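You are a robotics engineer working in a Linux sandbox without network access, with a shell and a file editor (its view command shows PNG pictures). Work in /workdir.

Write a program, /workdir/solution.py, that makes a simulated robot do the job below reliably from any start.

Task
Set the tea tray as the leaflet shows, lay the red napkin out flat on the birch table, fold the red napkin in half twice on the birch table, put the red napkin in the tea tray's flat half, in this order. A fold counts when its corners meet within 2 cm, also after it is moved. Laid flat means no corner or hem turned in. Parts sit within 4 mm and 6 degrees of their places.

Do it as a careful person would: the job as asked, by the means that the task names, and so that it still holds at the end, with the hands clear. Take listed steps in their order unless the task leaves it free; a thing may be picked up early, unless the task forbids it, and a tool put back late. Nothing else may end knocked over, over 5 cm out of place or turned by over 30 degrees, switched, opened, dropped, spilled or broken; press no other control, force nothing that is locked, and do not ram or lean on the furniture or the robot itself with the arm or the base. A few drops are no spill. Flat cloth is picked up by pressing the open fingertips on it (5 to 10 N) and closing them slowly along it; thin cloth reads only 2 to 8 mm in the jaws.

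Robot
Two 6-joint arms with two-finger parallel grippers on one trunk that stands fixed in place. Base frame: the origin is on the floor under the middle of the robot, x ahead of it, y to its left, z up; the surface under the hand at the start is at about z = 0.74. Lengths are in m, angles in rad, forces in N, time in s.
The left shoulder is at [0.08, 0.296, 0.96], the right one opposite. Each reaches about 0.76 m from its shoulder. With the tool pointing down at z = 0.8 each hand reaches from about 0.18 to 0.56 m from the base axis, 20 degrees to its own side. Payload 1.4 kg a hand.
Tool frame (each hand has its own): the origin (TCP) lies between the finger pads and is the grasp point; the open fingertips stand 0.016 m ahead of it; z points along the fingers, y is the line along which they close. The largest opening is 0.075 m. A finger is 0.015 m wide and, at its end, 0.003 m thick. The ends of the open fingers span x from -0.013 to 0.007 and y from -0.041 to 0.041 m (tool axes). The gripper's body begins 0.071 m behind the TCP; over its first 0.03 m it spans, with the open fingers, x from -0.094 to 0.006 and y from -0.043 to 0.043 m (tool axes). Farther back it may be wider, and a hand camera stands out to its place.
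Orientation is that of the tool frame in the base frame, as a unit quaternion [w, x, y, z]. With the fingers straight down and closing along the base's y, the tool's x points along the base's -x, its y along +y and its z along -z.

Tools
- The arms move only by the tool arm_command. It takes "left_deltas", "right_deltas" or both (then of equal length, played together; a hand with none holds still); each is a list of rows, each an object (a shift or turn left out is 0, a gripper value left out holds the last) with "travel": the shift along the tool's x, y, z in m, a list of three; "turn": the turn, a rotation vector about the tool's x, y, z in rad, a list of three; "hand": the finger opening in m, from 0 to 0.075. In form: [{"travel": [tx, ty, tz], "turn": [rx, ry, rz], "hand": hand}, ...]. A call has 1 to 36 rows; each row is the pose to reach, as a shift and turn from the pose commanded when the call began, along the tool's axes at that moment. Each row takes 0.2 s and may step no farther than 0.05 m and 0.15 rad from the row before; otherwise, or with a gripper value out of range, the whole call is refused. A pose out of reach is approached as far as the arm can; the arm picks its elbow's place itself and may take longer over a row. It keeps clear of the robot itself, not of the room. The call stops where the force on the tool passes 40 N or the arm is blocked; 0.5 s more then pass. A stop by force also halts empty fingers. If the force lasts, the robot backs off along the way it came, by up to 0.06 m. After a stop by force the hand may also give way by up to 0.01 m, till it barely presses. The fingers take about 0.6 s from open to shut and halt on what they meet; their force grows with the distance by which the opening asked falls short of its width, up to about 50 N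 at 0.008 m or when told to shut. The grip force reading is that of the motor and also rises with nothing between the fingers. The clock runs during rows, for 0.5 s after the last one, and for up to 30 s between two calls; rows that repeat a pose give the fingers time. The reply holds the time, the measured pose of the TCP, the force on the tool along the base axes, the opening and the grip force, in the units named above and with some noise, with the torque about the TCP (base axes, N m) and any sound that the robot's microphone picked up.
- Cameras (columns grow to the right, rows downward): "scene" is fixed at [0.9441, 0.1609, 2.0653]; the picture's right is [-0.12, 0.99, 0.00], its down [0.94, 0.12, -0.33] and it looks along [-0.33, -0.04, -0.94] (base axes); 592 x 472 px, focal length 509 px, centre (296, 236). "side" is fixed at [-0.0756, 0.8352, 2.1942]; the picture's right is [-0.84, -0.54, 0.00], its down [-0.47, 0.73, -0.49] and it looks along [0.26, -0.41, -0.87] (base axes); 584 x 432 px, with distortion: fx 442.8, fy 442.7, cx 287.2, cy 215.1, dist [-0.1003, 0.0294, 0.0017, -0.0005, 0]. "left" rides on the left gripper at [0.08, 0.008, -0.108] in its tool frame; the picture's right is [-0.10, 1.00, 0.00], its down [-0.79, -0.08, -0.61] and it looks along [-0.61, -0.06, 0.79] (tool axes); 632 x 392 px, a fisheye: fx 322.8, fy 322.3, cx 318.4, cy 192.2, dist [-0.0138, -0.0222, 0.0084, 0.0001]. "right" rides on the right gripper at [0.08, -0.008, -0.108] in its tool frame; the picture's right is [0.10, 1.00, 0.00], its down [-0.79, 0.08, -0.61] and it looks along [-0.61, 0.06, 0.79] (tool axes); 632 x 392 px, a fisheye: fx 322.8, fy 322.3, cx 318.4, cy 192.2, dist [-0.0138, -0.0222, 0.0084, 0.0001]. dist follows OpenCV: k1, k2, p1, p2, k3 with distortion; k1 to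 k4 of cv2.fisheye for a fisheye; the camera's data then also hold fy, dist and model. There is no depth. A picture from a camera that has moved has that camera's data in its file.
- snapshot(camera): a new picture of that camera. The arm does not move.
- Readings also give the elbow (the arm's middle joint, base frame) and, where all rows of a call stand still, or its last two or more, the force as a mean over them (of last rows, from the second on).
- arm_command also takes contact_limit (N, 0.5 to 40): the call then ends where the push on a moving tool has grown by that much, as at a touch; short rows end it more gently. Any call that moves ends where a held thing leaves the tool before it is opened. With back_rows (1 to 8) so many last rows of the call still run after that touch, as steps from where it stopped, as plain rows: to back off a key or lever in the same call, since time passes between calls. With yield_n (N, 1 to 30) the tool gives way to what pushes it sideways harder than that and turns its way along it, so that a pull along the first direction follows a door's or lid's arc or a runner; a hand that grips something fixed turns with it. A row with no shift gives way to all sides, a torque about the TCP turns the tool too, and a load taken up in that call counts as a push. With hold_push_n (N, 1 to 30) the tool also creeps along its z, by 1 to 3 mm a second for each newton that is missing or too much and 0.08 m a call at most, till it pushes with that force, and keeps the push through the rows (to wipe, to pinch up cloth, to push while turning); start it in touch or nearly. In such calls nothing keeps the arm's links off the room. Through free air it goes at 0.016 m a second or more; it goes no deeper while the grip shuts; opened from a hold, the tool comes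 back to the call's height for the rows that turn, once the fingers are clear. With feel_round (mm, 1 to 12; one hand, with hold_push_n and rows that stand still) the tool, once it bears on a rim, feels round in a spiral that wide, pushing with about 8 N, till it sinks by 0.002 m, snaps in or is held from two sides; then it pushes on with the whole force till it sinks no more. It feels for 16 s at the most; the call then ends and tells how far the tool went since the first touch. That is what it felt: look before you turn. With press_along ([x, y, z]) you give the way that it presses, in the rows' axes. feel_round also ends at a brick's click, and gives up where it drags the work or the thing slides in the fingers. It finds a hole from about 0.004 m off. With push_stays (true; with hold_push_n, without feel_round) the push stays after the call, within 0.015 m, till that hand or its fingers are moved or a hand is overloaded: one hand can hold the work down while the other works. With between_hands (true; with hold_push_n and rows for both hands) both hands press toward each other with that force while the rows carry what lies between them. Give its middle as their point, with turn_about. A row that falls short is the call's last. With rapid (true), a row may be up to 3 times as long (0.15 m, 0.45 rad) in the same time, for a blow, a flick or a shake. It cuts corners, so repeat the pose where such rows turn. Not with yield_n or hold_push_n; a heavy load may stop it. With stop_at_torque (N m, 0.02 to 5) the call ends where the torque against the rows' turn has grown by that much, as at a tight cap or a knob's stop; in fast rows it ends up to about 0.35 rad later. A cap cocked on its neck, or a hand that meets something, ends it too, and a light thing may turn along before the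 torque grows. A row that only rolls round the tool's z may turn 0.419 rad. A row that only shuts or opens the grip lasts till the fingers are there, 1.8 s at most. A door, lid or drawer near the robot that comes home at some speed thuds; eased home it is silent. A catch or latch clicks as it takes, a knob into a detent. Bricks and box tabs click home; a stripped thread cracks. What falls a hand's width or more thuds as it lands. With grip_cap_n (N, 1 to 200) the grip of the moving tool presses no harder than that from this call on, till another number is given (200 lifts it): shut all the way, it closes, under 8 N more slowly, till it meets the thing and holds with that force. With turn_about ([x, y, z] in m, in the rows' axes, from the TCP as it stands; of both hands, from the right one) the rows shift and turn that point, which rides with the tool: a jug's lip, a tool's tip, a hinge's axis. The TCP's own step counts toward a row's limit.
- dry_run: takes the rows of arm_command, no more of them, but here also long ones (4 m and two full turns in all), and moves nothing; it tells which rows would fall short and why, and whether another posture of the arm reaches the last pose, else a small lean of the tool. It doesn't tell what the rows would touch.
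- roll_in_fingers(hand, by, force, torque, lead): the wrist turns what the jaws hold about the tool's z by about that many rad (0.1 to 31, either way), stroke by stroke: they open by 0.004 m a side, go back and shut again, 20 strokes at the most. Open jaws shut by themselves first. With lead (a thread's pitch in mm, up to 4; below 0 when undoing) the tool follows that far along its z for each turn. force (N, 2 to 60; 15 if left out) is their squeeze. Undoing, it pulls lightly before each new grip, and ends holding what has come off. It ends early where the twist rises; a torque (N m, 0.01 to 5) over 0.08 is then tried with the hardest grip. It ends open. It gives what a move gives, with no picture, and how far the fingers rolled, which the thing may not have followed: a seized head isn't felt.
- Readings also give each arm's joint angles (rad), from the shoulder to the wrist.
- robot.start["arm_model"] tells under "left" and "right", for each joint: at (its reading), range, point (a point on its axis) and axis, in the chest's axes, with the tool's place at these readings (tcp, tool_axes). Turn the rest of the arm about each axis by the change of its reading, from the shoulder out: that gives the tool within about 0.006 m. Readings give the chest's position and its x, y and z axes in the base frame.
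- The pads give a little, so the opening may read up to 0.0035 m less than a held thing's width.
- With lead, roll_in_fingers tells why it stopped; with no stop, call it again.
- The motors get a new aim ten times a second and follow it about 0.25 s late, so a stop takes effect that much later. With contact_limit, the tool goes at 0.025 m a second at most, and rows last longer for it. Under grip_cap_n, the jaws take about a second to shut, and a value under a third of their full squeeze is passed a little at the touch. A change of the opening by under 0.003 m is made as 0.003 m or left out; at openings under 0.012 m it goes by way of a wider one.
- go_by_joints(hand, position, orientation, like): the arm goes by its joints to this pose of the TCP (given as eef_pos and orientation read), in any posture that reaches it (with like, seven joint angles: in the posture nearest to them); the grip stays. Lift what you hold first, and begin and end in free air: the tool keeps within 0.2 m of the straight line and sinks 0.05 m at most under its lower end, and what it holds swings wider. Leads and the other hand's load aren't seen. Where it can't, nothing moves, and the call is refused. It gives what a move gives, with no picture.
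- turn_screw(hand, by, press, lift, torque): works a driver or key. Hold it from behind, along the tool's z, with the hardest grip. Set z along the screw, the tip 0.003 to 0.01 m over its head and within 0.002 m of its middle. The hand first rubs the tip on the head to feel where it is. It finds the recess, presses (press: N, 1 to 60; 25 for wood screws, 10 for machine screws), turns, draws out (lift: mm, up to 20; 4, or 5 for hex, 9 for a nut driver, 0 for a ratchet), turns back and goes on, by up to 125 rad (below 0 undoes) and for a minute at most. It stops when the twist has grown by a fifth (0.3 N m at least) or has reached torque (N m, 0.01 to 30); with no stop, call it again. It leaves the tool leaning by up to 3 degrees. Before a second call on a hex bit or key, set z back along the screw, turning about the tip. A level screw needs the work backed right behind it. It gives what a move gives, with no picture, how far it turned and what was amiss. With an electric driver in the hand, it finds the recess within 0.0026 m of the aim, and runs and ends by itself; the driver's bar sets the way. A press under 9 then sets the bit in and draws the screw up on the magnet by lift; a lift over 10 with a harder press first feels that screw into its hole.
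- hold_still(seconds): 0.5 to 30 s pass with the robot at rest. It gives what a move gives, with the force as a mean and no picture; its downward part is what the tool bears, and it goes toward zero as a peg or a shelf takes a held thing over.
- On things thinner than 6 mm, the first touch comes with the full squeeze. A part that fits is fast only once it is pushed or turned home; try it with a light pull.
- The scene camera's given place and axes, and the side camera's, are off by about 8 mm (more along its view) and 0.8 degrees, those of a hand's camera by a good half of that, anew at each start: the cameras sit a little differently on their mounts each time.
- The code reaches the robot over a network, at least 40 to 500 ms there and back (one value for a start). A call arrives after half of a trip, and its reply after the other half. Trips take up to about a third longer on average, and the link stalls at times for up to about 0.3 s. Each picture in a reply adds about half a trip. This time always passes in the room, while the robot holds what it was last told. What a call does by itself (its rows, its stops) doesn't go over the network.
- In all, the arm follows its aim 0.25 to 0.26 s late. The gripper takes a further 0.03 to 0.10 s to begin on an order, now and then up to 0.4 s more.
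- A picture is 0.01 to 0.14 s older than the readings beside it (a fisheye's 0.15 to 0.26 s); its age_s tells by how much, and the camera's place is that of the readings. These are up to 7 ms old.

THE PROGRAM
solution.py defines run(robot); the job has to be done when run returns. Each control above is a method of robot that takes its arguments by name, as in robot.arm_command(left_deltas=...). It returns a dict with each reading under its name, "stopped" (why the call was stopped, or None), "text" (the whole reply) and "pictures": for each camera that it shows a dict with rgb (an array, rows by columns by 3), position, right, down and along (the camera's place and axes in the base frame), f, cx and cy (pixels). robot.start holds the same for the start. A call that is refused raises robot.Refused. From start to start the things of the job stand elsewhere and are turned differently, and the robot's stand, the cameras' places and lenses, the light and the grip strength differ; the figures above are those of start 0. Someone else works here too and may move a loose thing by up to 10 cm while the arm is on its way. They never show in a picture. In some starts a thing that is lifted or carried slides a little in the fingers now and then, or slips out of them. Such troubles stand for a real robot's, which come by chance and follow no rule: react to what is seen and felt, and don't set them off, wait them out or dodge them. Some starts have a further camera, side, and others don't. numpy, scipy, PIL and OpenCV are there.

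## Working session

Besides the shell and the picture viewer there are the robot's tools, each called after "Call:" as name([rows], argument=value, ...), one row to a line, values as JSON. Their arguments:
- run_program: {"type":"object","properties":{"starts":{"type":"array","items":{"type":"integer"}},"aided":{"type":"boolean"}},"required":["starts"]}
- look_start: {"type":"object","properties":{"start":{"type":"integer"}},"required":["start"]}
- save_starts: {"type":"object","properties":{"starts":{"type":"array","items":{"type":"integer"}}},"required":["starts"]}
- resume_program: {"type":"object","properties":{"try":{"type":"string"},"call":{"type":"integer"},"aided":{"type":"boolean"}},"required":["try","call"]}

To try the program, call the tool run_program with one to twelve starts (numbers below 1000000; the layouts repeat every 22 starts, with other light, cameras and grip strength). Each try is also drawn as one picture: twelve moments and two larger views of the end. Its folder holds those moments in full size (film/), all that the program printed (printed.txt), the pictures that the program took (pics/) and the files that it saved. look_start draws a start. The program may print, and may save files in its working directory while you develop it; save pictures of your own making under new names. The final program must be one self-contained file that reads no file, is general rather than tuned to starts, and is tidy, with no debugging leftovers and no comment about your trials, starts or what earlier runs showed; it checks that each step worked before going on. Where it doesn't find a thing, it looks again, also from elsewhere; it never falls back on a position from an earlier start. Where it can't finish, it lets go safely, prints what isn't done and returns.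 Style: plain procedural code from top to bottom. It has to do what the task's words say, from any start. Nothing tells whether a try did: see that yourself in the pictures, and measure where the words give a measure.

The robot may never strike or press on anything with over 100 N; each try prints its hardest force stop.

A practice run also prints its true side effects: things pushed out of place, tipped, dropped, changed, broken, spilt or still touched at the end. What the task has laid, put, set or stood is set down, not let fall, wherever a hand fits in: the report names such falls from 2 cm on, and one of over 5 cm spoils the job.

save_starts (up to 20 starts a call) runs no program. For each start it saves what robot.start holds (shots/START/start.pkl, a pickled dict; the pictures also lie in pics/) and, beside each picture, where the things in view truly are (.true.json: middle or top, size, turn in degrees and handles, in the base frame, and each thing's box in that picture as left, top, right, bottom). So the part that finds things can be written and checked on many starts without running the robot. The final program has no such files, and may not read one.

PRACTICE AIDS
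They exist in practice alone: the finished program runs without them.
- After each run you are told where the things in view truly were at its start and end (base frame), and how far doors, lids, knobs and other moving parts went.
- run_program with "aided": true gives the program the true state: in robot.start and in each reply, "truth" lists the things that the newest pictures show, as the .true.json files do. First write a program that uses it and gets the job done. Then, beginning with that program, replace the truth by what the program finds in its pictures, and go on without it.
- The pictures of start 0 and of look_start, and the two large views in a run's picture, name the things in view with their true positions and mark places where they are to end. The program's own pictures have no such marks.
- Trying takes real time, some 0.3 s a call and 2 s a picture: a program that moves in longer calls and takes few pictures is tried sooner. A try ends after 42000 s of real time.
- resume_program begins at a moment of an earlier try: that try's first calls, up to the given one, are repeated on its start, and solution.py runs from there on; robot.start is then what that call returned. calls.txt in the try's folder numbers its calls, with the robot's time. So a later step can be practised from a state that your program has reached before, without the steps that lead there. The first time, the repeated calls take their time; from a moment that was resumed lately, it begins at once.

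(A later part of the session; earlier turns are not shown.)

View /workdir/v/a.png

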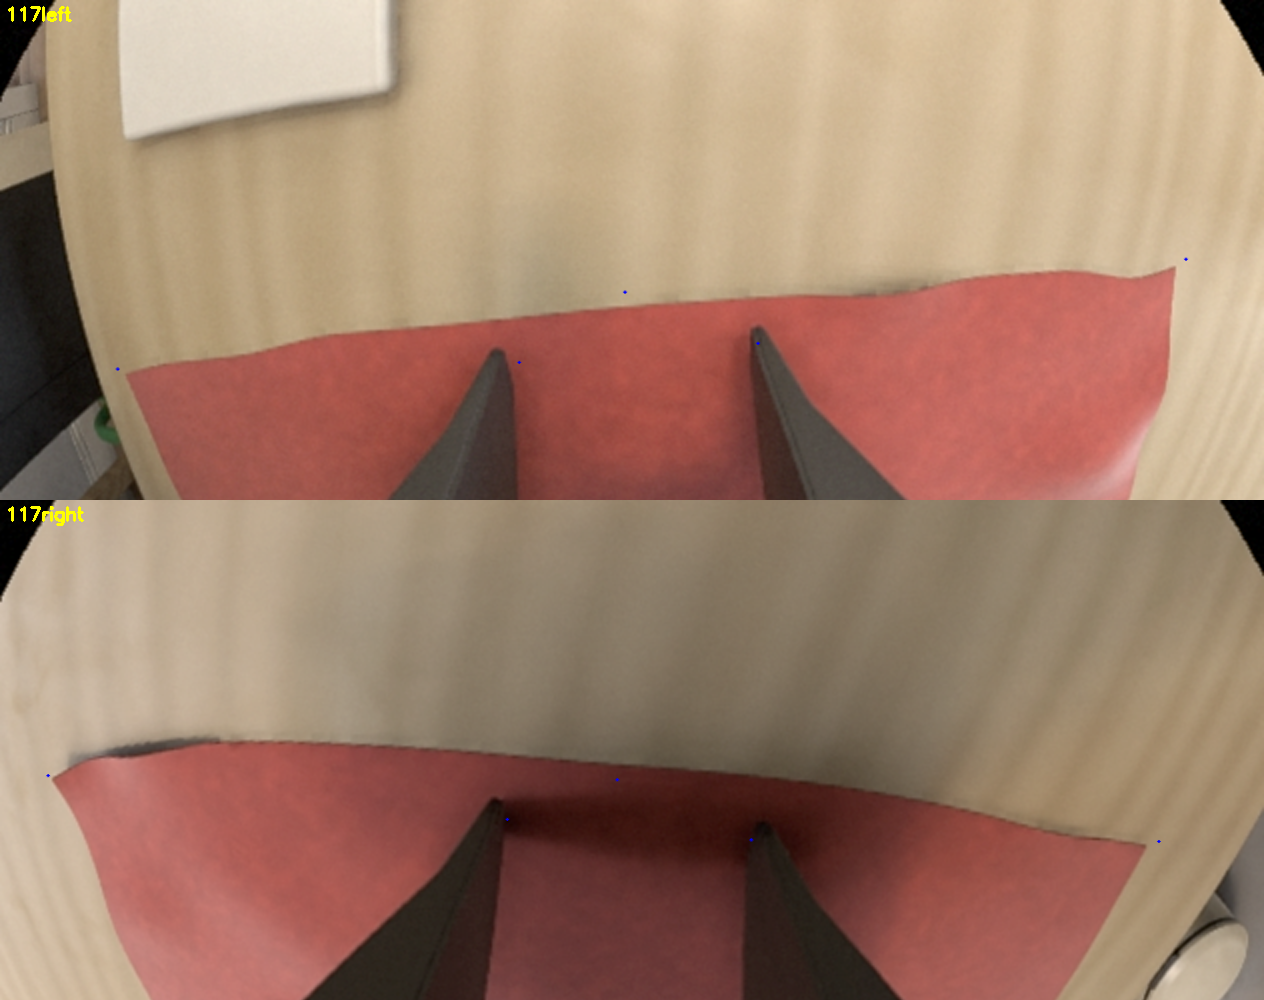

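```bash
cd /workdir && wc -l src/*.py src_dev.py && cat exp/q1.py
```

```text
   282 src/a_base.py
   272 src/b_vision.py
   250 src/c_room.py
   606 src/d_parts.py
   155 src/e_cloth.py
   394 src/f_hands.py
   236 src/g_lay.py
   288 src/h_fold.py
   129 src/z_run.py
    56 src_dev.py
  2668 total

VARIANTS={118:dict(W=.055,e=0,off=.0015,at=.018,pics=1),119:dict(W=.047,e=0,pics=1),120:dict(W=.055,e=.003,off=.0015,at=.018),121:dict(W=.055,e=-.008,off=.0015,at=.018)}
def stagger(w,tag):
    c=tcorners(w); s=''
    for h in HANDS:
        t=tip_of(hand_pose(w,h)); d=np.linalg.norm(c-t,axis=1); o=np.sort(np.argsort(d)[:2]); s+=f' {h[0]} {o} {np.round(d[o]*1000)} w{opening(w,h)}'
    print(tag,s); return s
def run(robot):
    V=VARIANTS[run_number()]; w=resumed(robot,'/workdir/runs/116_start339/w_A.pkl')
    red=red_map(w,take(w,'scene')); outline=napkin_outline(w,red)
    mark,routes=plan_first_fold(w,side_middles(outline)); print(mark,describe(routes))
    along=unit(tip_of(routes['left'][0])-tip_of(routes['right'][0])); way=np.cross(along,UP)
    targets=hover(w,{h:shifted(r[0],V['e']*way) for h,r in routes.items()},red,V['W'],True)
    touching=press(w,targets,V.get('force',8)); pressed={h:(aim(w,h),opening(w,h)) for h in targets}
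    shot(w,'pressed',HANDS); stagger(w,'pressed')
    for x in np.linspace(V['W'],V['at'],6)[1:] if 'off' in V else np.r_[np.linspace(V['W'],0,8)[1:],0]:
        play(w,{h:[f] for h,(f,_) in pressed.items()},{h:x for h in pressed},grip_cap_n=200)
        if V.get('pics'): shot(w,'step',HANDS); stagger(w,'step')
    if 'off' in V:
        move_hands(w,{h:[shifted(f,V['off']*UP)] for h,f in touching.items()},.03,rest=2)
        print('off',{h[0]:(np.round((tip_of(hand_pose(w,h))-tip_of(touching[h]))*1000,1),w['reading'][h+'_ft_force'][2]) for h in HANDS}); shot(w,'step',HANDS); stagger(w,'step')
        for x in (.009,0,0):
            play(w,{h:[aim(w,h)] for h in HANDS},{h:x for h in pressed})
            if V.get('pics'): shot(w,'step',HANDS); stagger(w,'step')
    shot(w,'shut',HANDS); out=stagger(w,'shut')
    move_hands(w,{h:[shifted(f,.003*UP)] for h,f in touching.items()},.05)
    lay_crease(w,routes,.012); red,outline=see_folded(w); tell(w,'fold1',outline); print(V,out,gaps(w),file=sys.__stdout__)
```

```bash
cd /workdir && cat src/a_base.py src/b_vision.py
```

```text
"""Set the tea tray, lay the napkin flat, fold it twice and put it in the tray.

Poses are 4 x 4 matrices in the base frame; lengths are in metres and angles in radians.
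The dict `w` holds all that the program knows about the robot and the room.
"""
from itertools import product

import cv2
import numpy as np
from scipy.optimize import least_squares
from scipy.spatial.distance import cdist
from scipy.spatial.transform import Rotation

HANDS = ("left", "right")
JOINTS = [0, 1, 3, 4, 5, 6]            # the readings list a seventh joint, which is rigid
TABLE_Z = 0.74
OPEN = 0.075
TIP = 0.016                            # the fingertips stand this far ahead of the TCP
UP = np.array([0.0, 0.0, 1.0])
DEG = np.pi / 180


# ---------------------------------------------------------------- geometry

def unit(v):
    v = np.asarray(v, float)
    return v / np.maximum(np.linalg.norm(v, axis=-1, keepdims=True), 1e-12)


def rot(v):
    """Rotation matrix of a rotation vector."""
    x, y, z = v
    angle = np.sqrt(x * x + y * y + z * z) + 1e-12
    k = np.array([[0, -z, y], [z, 0, -x], [-y, x, 0]]) / angle
    return np.eye(3) + np.sin(angle) * k + (1 - np.cos(angle)) * k @ k


def rotvec(matrix):
    return Rotation.from_matrix(matrix).as_rotvec()


def pose(position=(0, 0, 0), turn=np.eye(3)):
    matrix = np.eye(4)
    matrix[:3, :3], matrix[:3, 3] = turn, position
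    return matrix


def small_motion(x):
    return pose(x[:3], rot(x[3:6]))


def on_table(place):
    """Pose of a thing that lies on the table at (x, y, yaw)."""
    return pose((place[0], place[1], TABLE_Z), rot((0, 0, place[2])))


def inverse(matrix):
    return pose(-matrix[:3, :3].T @ matrix[:3, 3], matrix[:3, :3].T)


def apply(matrix, points):
    return np.asarray(points, float) @ matrix[:3, :3].T + matrix[:3, 3]


def shifted(matrix, by):
    return pose(matrix[:3, 3] + by, matrix[:3, :3])


def tool(azimuth, lean):
    """Tool axes: level fingers that point down, leaned by `lean` toward `azimuth`."""
    return rot((0, 0, azimuth)) @ rot((0, -lean, 0)) @ np.diag([-1.0, 1.0, -1.0])


def between(a, b, share):
    turn = rot(share * rotvec(b[:3, :3] @ a[:3, :3].T))
    return pose(a[:3, 3] + share * (b[:3, 3] - a[:3, 3]), turn @ a[:3, :3])


def apart(a, b):
    """Distance and angle between two poses."""
    return np.linalg.norm(a[:3, 3] - b[:3, 3]), np.linalg.norm(rotvec(a[:3, :3] @ b[:3, :3].T))


# ---------------------------------------------------------------- the arms' kinematics

def forward(arm, q):
    """Tool pose and the joints' places for joint angles q."""
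    turn, shift, places = np.eye(3), np.zeros(3), []
    for point, axis, angle in zip(arm["points"], arm["axes"], q - arm["at"]):
        places.append(turn @ point + shift)
        step = rot(turn @ axis * angle)
        turn, shift = step @ turn, step @ (shift - places[-1]) + places[-1]
    return pose(shift, turn) @ arm["tool"], np.array(places)


def make_arm(start, hand):
    """Link lengths and joint directions, from the model that the robot gives of itself."""
    model, chest = start["arm_model"][hand], np.array(start["chest position"])
    arm = {"points": np.array(model["point"])[JOINTS] + chest, "axes": unit(np.array(model["axis"])[JOINTS]),
           "at": np.array(model["at"])[JOINTS], "range": np.array(model["range"])[JOINTS],
           "tool": pose(model["tcp"] + chest, Rotation.from_matrix(np.transpose(model["tool_axes"])).as_matrix())}
    square = np.array([0, 0, np.pi / 2, 0, np.pi / 2, 0])
    tip, places = forward(arm, square)
    axes = [rotvec(forward(arm, square + step)[0][:3, :3] @ tip[:3, :3].T) for step in np.eye(6)]
    wrist = np.array([places[4, 0], places[0, 1], places[5, 2]])
    fore = places[3] - places[2]
    arm.update(base=places[0], shoulder=places[1] - places[0], upper=places[2, 2] - places[1, 2],
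               fore=np.hypot(fore[0], fore[2]), crank=np.arctan2(fore[2], fore[0]), link=wrist[0] - places[3, 0],
               wrist=apply(inverse(tip), wrist), signs=np.sign([axes[0][2], axes[4][2], axes[5][0]]))
    return arm


def solve_joints(arm, target):
    """Joint angles for a tool pose, or for each of many. Out of reach, the elbow's bend comes out below zero."""
    wrist = np.moveaxis(target[..., :3, :3] @ arm["wrist"] + target[..., :3, 3] - arm["base"], -1, 0)
    swing = np.arctan2(wrist[1], wrist[0])
    x, y, z = np.moveaxis(target[..., :3, 1:3], (-2, -1), (0, 1))
    x, y = np.cos(swing) * x + np.sin(swing) * y, np.cos(swing) * y - np.sin(swing) * x
    pitch, yaw = np.arctan2(-z[1], x[1]), np.arcsin(np.clip(y[1], -1, 1))
    roll = np.arctan2(np.sin(pitch) * x[0] + np.cos(pitch) * z[0],
                      np.cos(yaw) * y[0] - np.sin(yaw) * (np.cos(pitch) * x[0] - np.sin(pitch) * z[0]))
    out = np.hypot(wrist[0], wrist[1]) - arm["shoulder"][0] - arm["link"] * np.cos(pitch)
    high = wrist[2] - arm["shoulder"][2] + arm["link"] * np.sin(pitch)
    cosine = (out ** 2 + high ** 2 - arm["upper"] ** 2 - arm["fore"] ** 2) / (2 * arm["upper"] * arm["fore"])
    bend = np.arccos(np.clip(cosine, -1, 1))
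    lift = np.arctan2(out, high) - np.arctan2(arm["fore"] * np.sin(bend), arm["upper"] + arm["fore"] * np.cos(bend))
    elbow = bend + arm["crank"]
    return np.stack([arm["signs"][0] * swing, lift, elbow - np.maximum(cosine - 1, 0), pitch - lift - elbow + np.pi / 2,
                     np.pi / 2 + arm["signs"][1] * yaw, arm["signs"][2] * roll], -1)


# Per arm: joint offsets (6), sag of the three lifting joints (3), the base's seat (6), the camera's seat (6).
ARM_SIGMA = np.r_[[0.05] * 6, [0.04] * 3, [0.006] * 3, [0.012] * 3, 0.0035, 0.0035, 0.006, [0.006] * 3]


def base_seat(arm, errors):
    return pose(arm["base"]) @ small_motion(errors[9:15]) @ pose(-arm["base"])


def correction(arm, errors, q):
    """The motion that takes the tool from where it is read to where it is."""
    read, places = forward(arm, q)
    levers = np.linalg.norm(apply(read, (-0.04, 0, -0.15))[:2] - places[1:4, :2], axis=1) - (0.3, 0.3, 0.06)
    offsets = errors[:6] + np.r_[0, errors[6:9] * levers * 3, 0, 0]
    return base_seat(arm, errors) @ forward(arm, q + offsets)[0] @ inverse(read)


def best_correction(w, hand, q):
    """The same, with what the hand's last picture added."""
    return w["local"][hand] @ correction(w["arms"][hand], w["errors"][hand], q)


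def as_read(w, hand, target):
    """The pose that the arm will read when its tool truly is at `target`."""
    read = target
    for _ in range(3):
        read = inverse(best_correction(w, hand, solve_joints(w["arms"][hand], read))) @ target
    return read


def joint_room(w, hand, target):
    """How far the arm is from being stretched out and its joints from their ends (below 0: out of reach)."""
    arm, errors = w["arms"][hand], w["errors"][hand]
    q = solve_joints(arm, inverse(base_seat(arm, errors)) @ target)
    bend = q[..., 2] - arm["crank"] - max(errors[2], 0)
    ends = np.minimum(q - errors[:6] - arm["range"][:, 0], arm["range"][:, 1] - q + errors[:6]).min(-1)
    return np.minimum(ends, 0.98 - np.cos(np.maximum(bend, 0)) + np.minimum(bend, 0))


def joints_now(w, hand):
    return np.array(w["reading"][hand + "_joint angles"])[JOINTS]


def read_pose(w, hand):
    s, x, y, z = w["reading"][hand + "_orientation"]
    return pose(w["reading"][hand + "_eef_pos"], Rotation.from_quat([x, y, z, s]).as_matrix())


def hand_pose(w, hand):
    return best_correction(w, hand, joints_now(w, hand)) @ read_pose(w, hand)


def opening(w, hand):
    return w["reading"][hand + "_width"]


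# ---------------------------------------------------------------- moving

def play(w, paths, grips=None, **options):
    """Run rows of tool poses, one list per hand; `grips` holds an opening, or one per row. True if all ran."""
    count = max(len(path) for path in paths.values())
    for first in range(0, count, 36):
        rows = {}
        for hand, path in paths.items():
            rows[hand + "_deltas"] = []
            origin = inverse(w["commanded"][hand])
            for index in range(first, min(first + 36, count)):
                w["commanded"][hand] = as_read(w, hand, path[min(index, len(path) - 1)])
                step = origin @ w["commanded"][hand]
                row = {"travel": step[:3, 3].tolist(), "turn": rotvec(step[:3, :3]).tolist()}
                if grips and hand in grips:
                    row["hand"] = float(np.clip(np.broadcast_to(grips[hand], count)[index], 0, OPEN))
                rows[hand + "_deltas"].append(row)
        w["reading"] = w["robot"].arm_command(**rows, **options)
        cut_short = bool(w["reading"]["stopped"]) or "out of reach" in w["reading"]["text"]
        if cut_short or "hold_push_n" in options:
            for hand in paths:
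                w["commanded"][hand] = read_pose(w, hand)
        if cut_short:
            return False
    return True


def aim(w, hand):
    """Where the tool has been told to be."""
    commanded = w["commanded"][hand]
    return best_correction(w, hand, solve_joints(w["arms"][hand], commanded)) @ commanded


def rows_along(routes, speed):
    """Rows that lead each hand through its list of poses, in step, with a soft start and end."""
    legs = [max(max(apart(a, b)[0] / speed, apart(a, b)[1] / min(0.6, 5 * speed)) for a, b in pairs) + 1e-6
            for pairs in zip(*[zip(route, route[1:]) for route in routes.values()])]
    marks = np.r_[0, np.cumsum(legs)]
    count = int(np.ceil(marks[-1] / 0.2))
    pace = np.r_[0.5, np.ones(count - 1), 0.5] if count > 1 else np.ones(1)
    steps = np.interp(np.cumsum(pace) / pace.sum() * marks[-1], marks, np.arange(len(marks)))
    legs = np.minimum(steps.astype(int), len(legs) - 1)
    return {hand: [between(route[leg], route[leg + 1], step - leg) for step, leg in zip(steps, legs)]
            for hand, route in routes.items()}


def move_hands(w, routes, speed=0.2, grips=None, rest=0, **options):
    """Move one or both hands through their lists of poses."""
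    paths = rows_along({hand: [aim(w, hand)] + list(route) for hand, route in routes.items()}, speed)
    return play(w, {hand: path + path[-1:] * rest for hand, path in paths.items()}, grips, **options)


def move(w, hand, *route, speed=0.2, grip=None, rest=0, **options):
    return move_hands(w, {hand: route}, speed, None if grip is None else {hand: grip}, rest, **options)


def come_to_rest(w):
    """Wait till the soft joints have stopped creeping."""
    for _ in range(5):
        before = [read_pose(w, hand) for hand in HANDS]
        w["reading"] = w["robot"].hold_still(seconds=0.5)
        if max(apart(a, read_pose(w, hand))[0] for a, hand in zip(before, HANDS)) < 0.0003:
            break


def sink_to(w, hand, target, **options):
    """Go down to a pose and rest there. Friction leaves the joints off their aim, by the same amount after each
    such descent, so from here on the reading is taken for the aim."""
    done = move(w, hand, target, speed=0.04, **options)
    come_to_rest(w)
    w["commanded"][hand] = read_pose(w, hand)
    print("    sunk", np.round((hand_pose(w, hand)[:3, 3] - target[:3, 3]) * 1000, 1))  #DBG
    return done


def come_down(w, hand, target, grip=None):
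    """Reach a pose in free air from above, with every joint coming from the same side as the last time."""
    aside = 0.008 * unit(np.cross(UP, target[:3, 3] - w["arms"][hand]["base"]))
    move(w, hand, shifted(target, 0.012 * UP + aside), shifted(target, 0.012 * UP), speed=0.06, grip=grip)
    return sink_to(w, hand, target)


def set_grip(w, hand, width, rows=2, **options):
    return play(w, {hand: [aim(w, hand)] * rows}, {hand: width}, **options)


def make_world(robot):
    w = {"robot": robot, "reading": robot.start, "arms": {hand: make_arm(robot.start, hand) for hand in HANDS},
         "errors": {hand: np.zeros(len(ARM_SIGMA)) for hand in HANDS},
         "local": {hand: np.eye(4) for hand in HANDS}, "parts": {}, "set": [], "held": {}, "steps done": 0,
         "fixed": [name for name in robot.start["pictures"] if name not in HANDS]}
    w["errors"].update({name: np.zeros(6) for name in w["fixed"]})
    w["commanded"] = {hand: read_pose(w, hand) for hand in HANDS}
    w["mounts"] = {hand: inverse(read_pose(w, hand)) @ stated_pose(robot.start["pictures"][hand]) for hand in HANDS}
    return w


# ---------------------------------------------------------------- cameras

def stated_pose(picture):
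    axes = np.transpose([picture["right"], picture["down"], picture["along"]])
    return pose(picture["position"], Rotation.from_matrix(axes).as_matrix())


def take(w, name):
    """A new picture, with its lens and what is needed to work out where it was taken from."""
    picture = w["robot"].snapshot(camera=name)["pictures"][name]
    view = {"name": name, "rgb": picture["rgb"].astype(np.float32), "stated": stated_pose(picture),
            "focal": np.array([picture["f"], picture.get("fy", picture["f"])]),
            "centre": np.array([picture["cx"], picture["cy"]]) - 0.5,
            "dist": picture.get("dist"), "fisheye": picture.get("model") == "fisheye", "blurred": {},
            "joints": {hand: joints_now(w, hand) for hand in HANDS},
            "openings": {hand: opening(w, hand) for hand in HANDS}}
    view["pose"] = camera_pose(w, view, w["errors"][name])
    view["free"] = free_area(w, view)
    return view


def camera_pose(w, view, errors):
    name = view["name"]
    if name in HANDS:
        return correction(w["arms"][name], errors, view["joints"][name]) @ view["stated"] @ small_motion(errors[15:])
    return view["stated"] @ small_motion(errors)


def lens(view, local):
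    """Pixels of points that are given in the camera's own axes."""
    x, y, z = local[..., 0], local[..., 1], local[..., 2]
    k = view["dist"]
    if view["fisheye"]:
        radius = np.hypot(x, y) + 1e-12
        angle = np.arctan2(radius, z)
        a2 = np.minimum(angle * angle, 2.2)
        scale = angle * (1 + a2 * (k[0] + a2 * (k[1] + a2 * (k[2] + a2 * k[3])))) / radius
        x, y = x * scale, y * scale
    else:
        x, y = x / np.maximum(z, 0.01), y / np.maximum(z, 0.01)
        if k is not None:
            r2 = np.minimum(x * x + y * y, 1.5)
            scale = 1 + r2 * (k[0] + r2 * (k[1] + r2 * k[4]))
            x, y = (x * scale + 2 * k[2] * x * y + k[3] * (r2 + 2 * x * x),
                    y * scale + 2 * k[3] * x * y + k[2] * (r2 + 2 * y * y))
    return np.stack([x, y], -1) * view["focal"] + view["centre"]


def project(view, points, camera=None):
    return lens(view, apply(inverse(view["pose"] if camera is None else camera), points))


def sample(image, pixels):
    """Image values at any array of pixels; zero outside the picture."""
    shape = pixels.shape[:-1]
    flat = np.clip(pixels.reshape(-1, 2), -9, 9999).astype(np.float32)
    grid = np.vstack([flat, np.zeros((1000 - len(flat) % 1000, 2), np.float32)]).reshape(-1, 1000, 2)
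    values = cv2.remap(image, grid, None, cv2.INTER_LINEAR)
    return values.reshape((-1,) + image.shape[2:])[:len(flat)].reshape(shape + image.shape[2:])


def box_corners(xs, ys, zs):
    return np.array([(x, y, z) for x in xs for y in ys for z in zs], float)


def hand_solids(width):
    """Convex pieces of the gripper in the tool frame: two fingers, the body, the camera on its stalk."""
    fingers = [np.vstack([box_corners((-0.006, 0.007), (inner, inner + side * 0.003), (TIP,)),
                          box_corners((-0.032, 0.007), (inner, inner + side * 0.009), (-0.02,)),
                          box_corners((-0.088, 0.007), (inner, inner + side * 0.027), (-0.062,))])
               for side, inner in ((-1, -width / 2), (1, width / 2))]
    pieces = [finger[part] for finger in fingers for part in (slice(0, 8), slice(4, 12))]
    return pieces + [box_corners((-0.094, 0.008), (-0.05, 0.05), (-0.062, -0.1))]


def paint_out(mask, view, camera, points):
    """Clear from a mask the picture of a convex solid."""
    shares = np.linspace(0, 1, 6)[:, None, None, None]
    local = apply(inverse(camera), (points[:, None] * shares + points[None] * (1 - shares)).reshape(-1, 3))
    local = local[local[:, 2] > 0.005]
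    if len(local):
        cv2.fillConvexPoly(mask, cv2.convexHull(np.clip(lens(view, local), -3000, 3000).astype(np.int32)), 0)


def free_area(w, view, fingers=True):
    """1 where the picture shows the room, 0 where the robot or the lens's rim is in the way."""
    mask = np.ones(view["rgb"].shape[:2], np.uint8)
    if view["fisheye"]:
        rows, columns = np.indices(mask.shape)
        mask[np.hypot(columns - view["centre"][0], rows - view["centre"][1]) > view["focal"][0]] = 0
    for hand in HANDS:
        tip, places = forward(w["arms"][hand], view["joints"][hand] + w["errors"][hand][:6])
        if hand == view["name"]:
            for solid in hand_solids(view["openings"][hand])[0 if fingers else -1:]:
                paint_out(mask, view, w["mounts"][hand] @ small_motion(w["errors"][hand][15:]), solid)
            continue
        stalk = box_corners((0.0, 0.105), (-0.022, 0.022), (-0.1, -0.135))
        for solid in hand_solids(view["openings"][hand]) + [stalk]:
            paint_out(mask, view, view["pose"], apply(tip, solid))
        ball = 0.05 * unit(box_corners((-1, 0, 1), (-1, 0, 1), (-1, 0, 1)))[::2]
        chain = np.vstack([places[1:], apply(tip, (-0.044, 0, -0.1))])
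        for a, b in zip(chain, chain[1:]):
            paint_out(mask, view, view["pose"], np.vstack([a + ball, b + ball]))
    margin = 9 if view["name"] in HANDS else 5
    return cv2.erode(mask, np.ones((margin, margin), np.uint8), borderValue=0).astype(np.float32)


# ---------------------------------------------------------------- fitting outlines to pictures
# An outline is an array with one row per point: place (3), direction of the edge (3), outward
# direction (3), and the colour step that is expected on going outward (3; zeros for any step).

GAMMA = 2.2                                # a lens blurs light, so edges are placed in light, not in pixel values
ANY = (0, 0, 0)
BRIGHTER = np.array([0.5, 0.5, 0.0])


def outline_of(points, along, outward, step):
    return np.hstack([np.broadcast_to(np.asarray(a, float), np.shape(points)) for a in (points, along, outward, step)])


def edge(a, b, outward, step, count=24):
    return outline_of(np.linspace(a, b, count), unit(np.subtract(b, a)), outward, step)


def spokes(count):
    angles = np.arange(count) * 2 * np.pi / count
    return np.stack([np.cos(angles), np.sin(angles), 0 * angles], 1)


def ring(centre, radius, step, count=40):
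    outward = spokes(count)
    return outline_of(centre + radius * outward, outward[:, [1, 0, 2]] * (-1, 1, 0), outward, step)


def placed(matrix, outline):
    turn = matrix[:3, :3].T
    return np.hstack([apply(matrix, outline[:, :3]), outline[:, 3:6] @ turn, outline[:, 6:9] @ turn, outline[:, 9:]])


def in_picture(view, camera, outline):
    """Pixels of an outline, and its outward normals in the picture."""
    points = outline[:, :3]
    pixels, ahead, outside = project(view, [points, points + 1e-4 * outline[:, 3:6], points + 1e-4 * outline[:, 6:9]],
                                     camera)
    normals = unit((ahead - pixels)[:, ::-1] * (1, -1))
    return pixels, normals * np.where(np.sum((outside - pixels) * normals, 1) < 0, -1, 1)[:, None]


def hidden(points, eye, drums):
    """Which points are hidden from the eye by drums, each given as (pose, radius, foot, top)."""
    covered = np.zeros(len(points), bool)
    for frame, radius, foot, top in drums:
        start = apply(inverse(frame), points)
        ray = apply(inverse(frame), eye) - start + 1e-9
        square, dot = np.sum(ray[:, :2] ** 2, 1), np.sum(start[:, :2] * ray[:, :2], 1)
        root = np.sqrt(np.maximum(dot ** 2 - square * (np.sum(start[:, :2] ** 2, 1) - (radius - 0.0002) ** 2), 0))
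        levels = np.sort((np.array([[foot + 0.0002], [top - 0.0002]]) - start[:, 2]) / ray[:, 2], 0)
        covered |= (np.maximum(np.maximum((-dot - root) / square, levels[0]), 0)
                    < np.minimum(np.minimum((-dot + root) / square, levels[1]), 1))
    return covered


def step_strength(steps, expected):
    """How well colour steps (points, ..., 3) agree with the steps expected at those points."""
    expected = expected.reshape((len(expected),) + (1,) * (steps.ndim - 2) + (3,))
    return np.where(expected.any(-1), np.sum(steps * expected, -1), np.linalg.norm(steps, axis=-1) / 1.7)


def find_edges(image, pixels, normals, expected, reach):
    """Offsets along the normals to the best edges within `reach` pixels, and the edges' strengths."""
    offsets = np.arange(-reach - 1.5, reach + 1.51, 0.5)
    line = pixels[:, None] + offsets[None, :, None] * normals[:, None]
    sideways = (normals[:, ::-1] * (1, -1))[:, None]
    light = (sample(image, np.array([line - sideways, line, line + sideways])) ** GAMMA).mean(0) + 100
    profile = light * light.mean(1, keepdims=True) ** (1 / GAMMA - 1) / GAMMA
    strength, offsets = step_strength(profile[:, 4:] - profile[:, :-4], expected), offsets[3:-3]
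    before, here, after = strength[:, :-2], strength[:, 1:-1], strength[:, 2:]
    merit = np.where((here >= before) & (here > after), np.sqrt(np.maximum(here, 0)), 0)
    best = np.arange(len(pixels)), np.argmax(merit * np.exp(-0.5 * (offsets / (0.8 * reach)) ** 2), 1)
    bend = np.minimum(before[best] - 2 * here[best] + after[best], -1e-6)
    fine = np.clip(0.25 * (before[best] - after[best]) / bend, -0.25, 0.25)
    return offsets[best[1]] + fine, merit[best] ** 2


def fit(x, sigma, models, reaches, expected=None):
    """Adjust parameters x until outlines lie on the edges in their pictures.

    Each model is (view, indices of the parameters it uses, function of x that gives the camera's pose, the
    outline and the drums that may hide it). Returns x, its covariance, and for each model which points
    were looked for and which of them were found.
    """
    expected = x if expected is None else expected
    for reach in reaches:
        systems = []
        for view, used, model in models:
            camera, outline, drums = model(x)
            pixels, normals = in_picture(view, camera, outline)
            seen = ~hidden(outline[:, :3], camera[:3, 3], drums) & (sample(view["free"], pixels) > 0.99)
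            offsets, strengths = find_edges(view["rgb"], pixels, normals, outline[:, 9:], reach)
            slopes = np.zeros((len(pixels), len(x)))
            for index in used:
                camera, outline, _ = model(x + 1e-6 * (np.arange(len(x)) == index))
                slopes[:, index] = np.sum((project(view, outline[:, :3], camera) - pixels) * normals, 1) / 1e-6
            systems.append((slopes, offsets, seen * np.clip((strengths - 3) / 12, 0, 1), seen))
        slopes, offsets, weights, _ = (np.concatenate(part) for part in zip(*systems))
        change = np.zeros(len(x))
        for spread in (0.7, 0.45, 0.3, 0.2, 0.2):
            trust = weights / (1 + ((offsets - slopes @ change) / (spread * reach)) ** 2) ** 2
            normal = slopes.T @ (slopes * trust[:, None]) + np.diag(sigma ** -2.0)
            change = np.linalg.solve(normal, slopes.T @ (offsets * trust) + (expected - x) / sigma ** 2)
        x = x + change
    found = [(seen, (weights > 0.25) & (np.abs(offsets - slopes @ change) < 0.9))
             for slopes, offsets, weights, seen in systems]
    return x, np.linalg.inv(normal), found


def agreement(found):
    """The share of the points looked for that were found, and their number."""
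    hits = sum(int(good.sum()) for _, good in found)
    return hits / max(1, sum(int(seen.sum()) for seen, _ in found)), hits


def match_scores(view, outline, candidates, blur, camera=None):
    """How well an outline fits at each set of candidate points (candidates, points, 3)."""
    camera = view["pose"] if camera is None else camera
    if blur not in view["blurred"]:
        view["blurred"][blur] = np.log(cv2.GaussianBlur(view["rgb"], (0, 0), blur) + 20)
    normals = 1.3 * blur * in_picture(view, camera, outline)[1]
    pixels = project(view, candidates, camera)
    steps = sample(view["blurred"][blur], pixels + normals) - sample(view["blurred"][blur], pixels - normals)
    strength = np.clip(step_strength(steps.swapaxes(0, 1), outline[:, 9:]).T, -0.1, 0.25)
    free = cv2.erode(view["free"], np.ones((int(2 * blur) + 1,) * 2, np.uint8), borderValue=0)
    return np.sum(strength * sample(free, pixels), 1)


def edge_maps(view, reach):
    """For twelve directions: how near each pixel is to an edge that faces that way (1: on it, 0: out of reach)."""
    if "edges" not in view:
        image = cv2.GaussianBlur(16 * np.sqrt(view["rgb"] + 4), (0, 0), 1.3)
        slopes = np.array([cv2.Sobel(image, -1, 1, 0), cv2.Sobel(image, -1, 0, 1)])
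        dx, dy = np.take_along_axis(slopes, np.hypot(*slopes).argmax(-1)[None, :, :, None], -1)[..., 0]
        edges, facing = cv2.Canny(np.int16(dx), np.int16(dy), 9, 18, L2gradient=True) > 0, np.arctan2(dy, dx)
        view["edges"] = np.array([cv2.distanceTransform(np.uint8(~edges | (np.abs(np.sin(facing - angle)) > 0.28)), cv2.DIST_L2, 3)
                                  for angle in np.arange(12) * np.pi / 12])
    return np.maximum(1 - view["edges"] / reach, 0) * view["free"]


def grid(*ranges):
    """All combinations of values from -limit to limit, for ranges given as (limit, step)."""
    axes = [np.arange(-round(limit / step), round(limit / step) + 1) * step for limit, step in ranges]
    return np.stack(np.meshgrid(*axes, indexing="ij"), -1).reshape(-1, len(ranges))


def top_view(view, image, xs, ys, height=0.0):
    """An image of a view redrawn on a level plane; rows run along xs and columns along ys."""
    x, y = np.meshgrid(xs, ys, indexing="ij")
    return sample(image, project(view, np.stack([x, y, np.full_like(x, TABLE_Z + height)], -1)))



def chroma(rgb):
    """Redness and blueness, whatever the brightness."""
    logs = np.log(rgb + 10)
    return logs[..., [0, 2]] - logs[..., 1:2]


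def tints(w, view):
    """A picture's colours beside that of the table top."""
    if "tints" not in view:
        view["tints"] = chroma(cv2.GaussianBlur(view["rgb"], (0, 0), 0.8)) - w["table tint"][view["name"]]
    return view["tints"]
```

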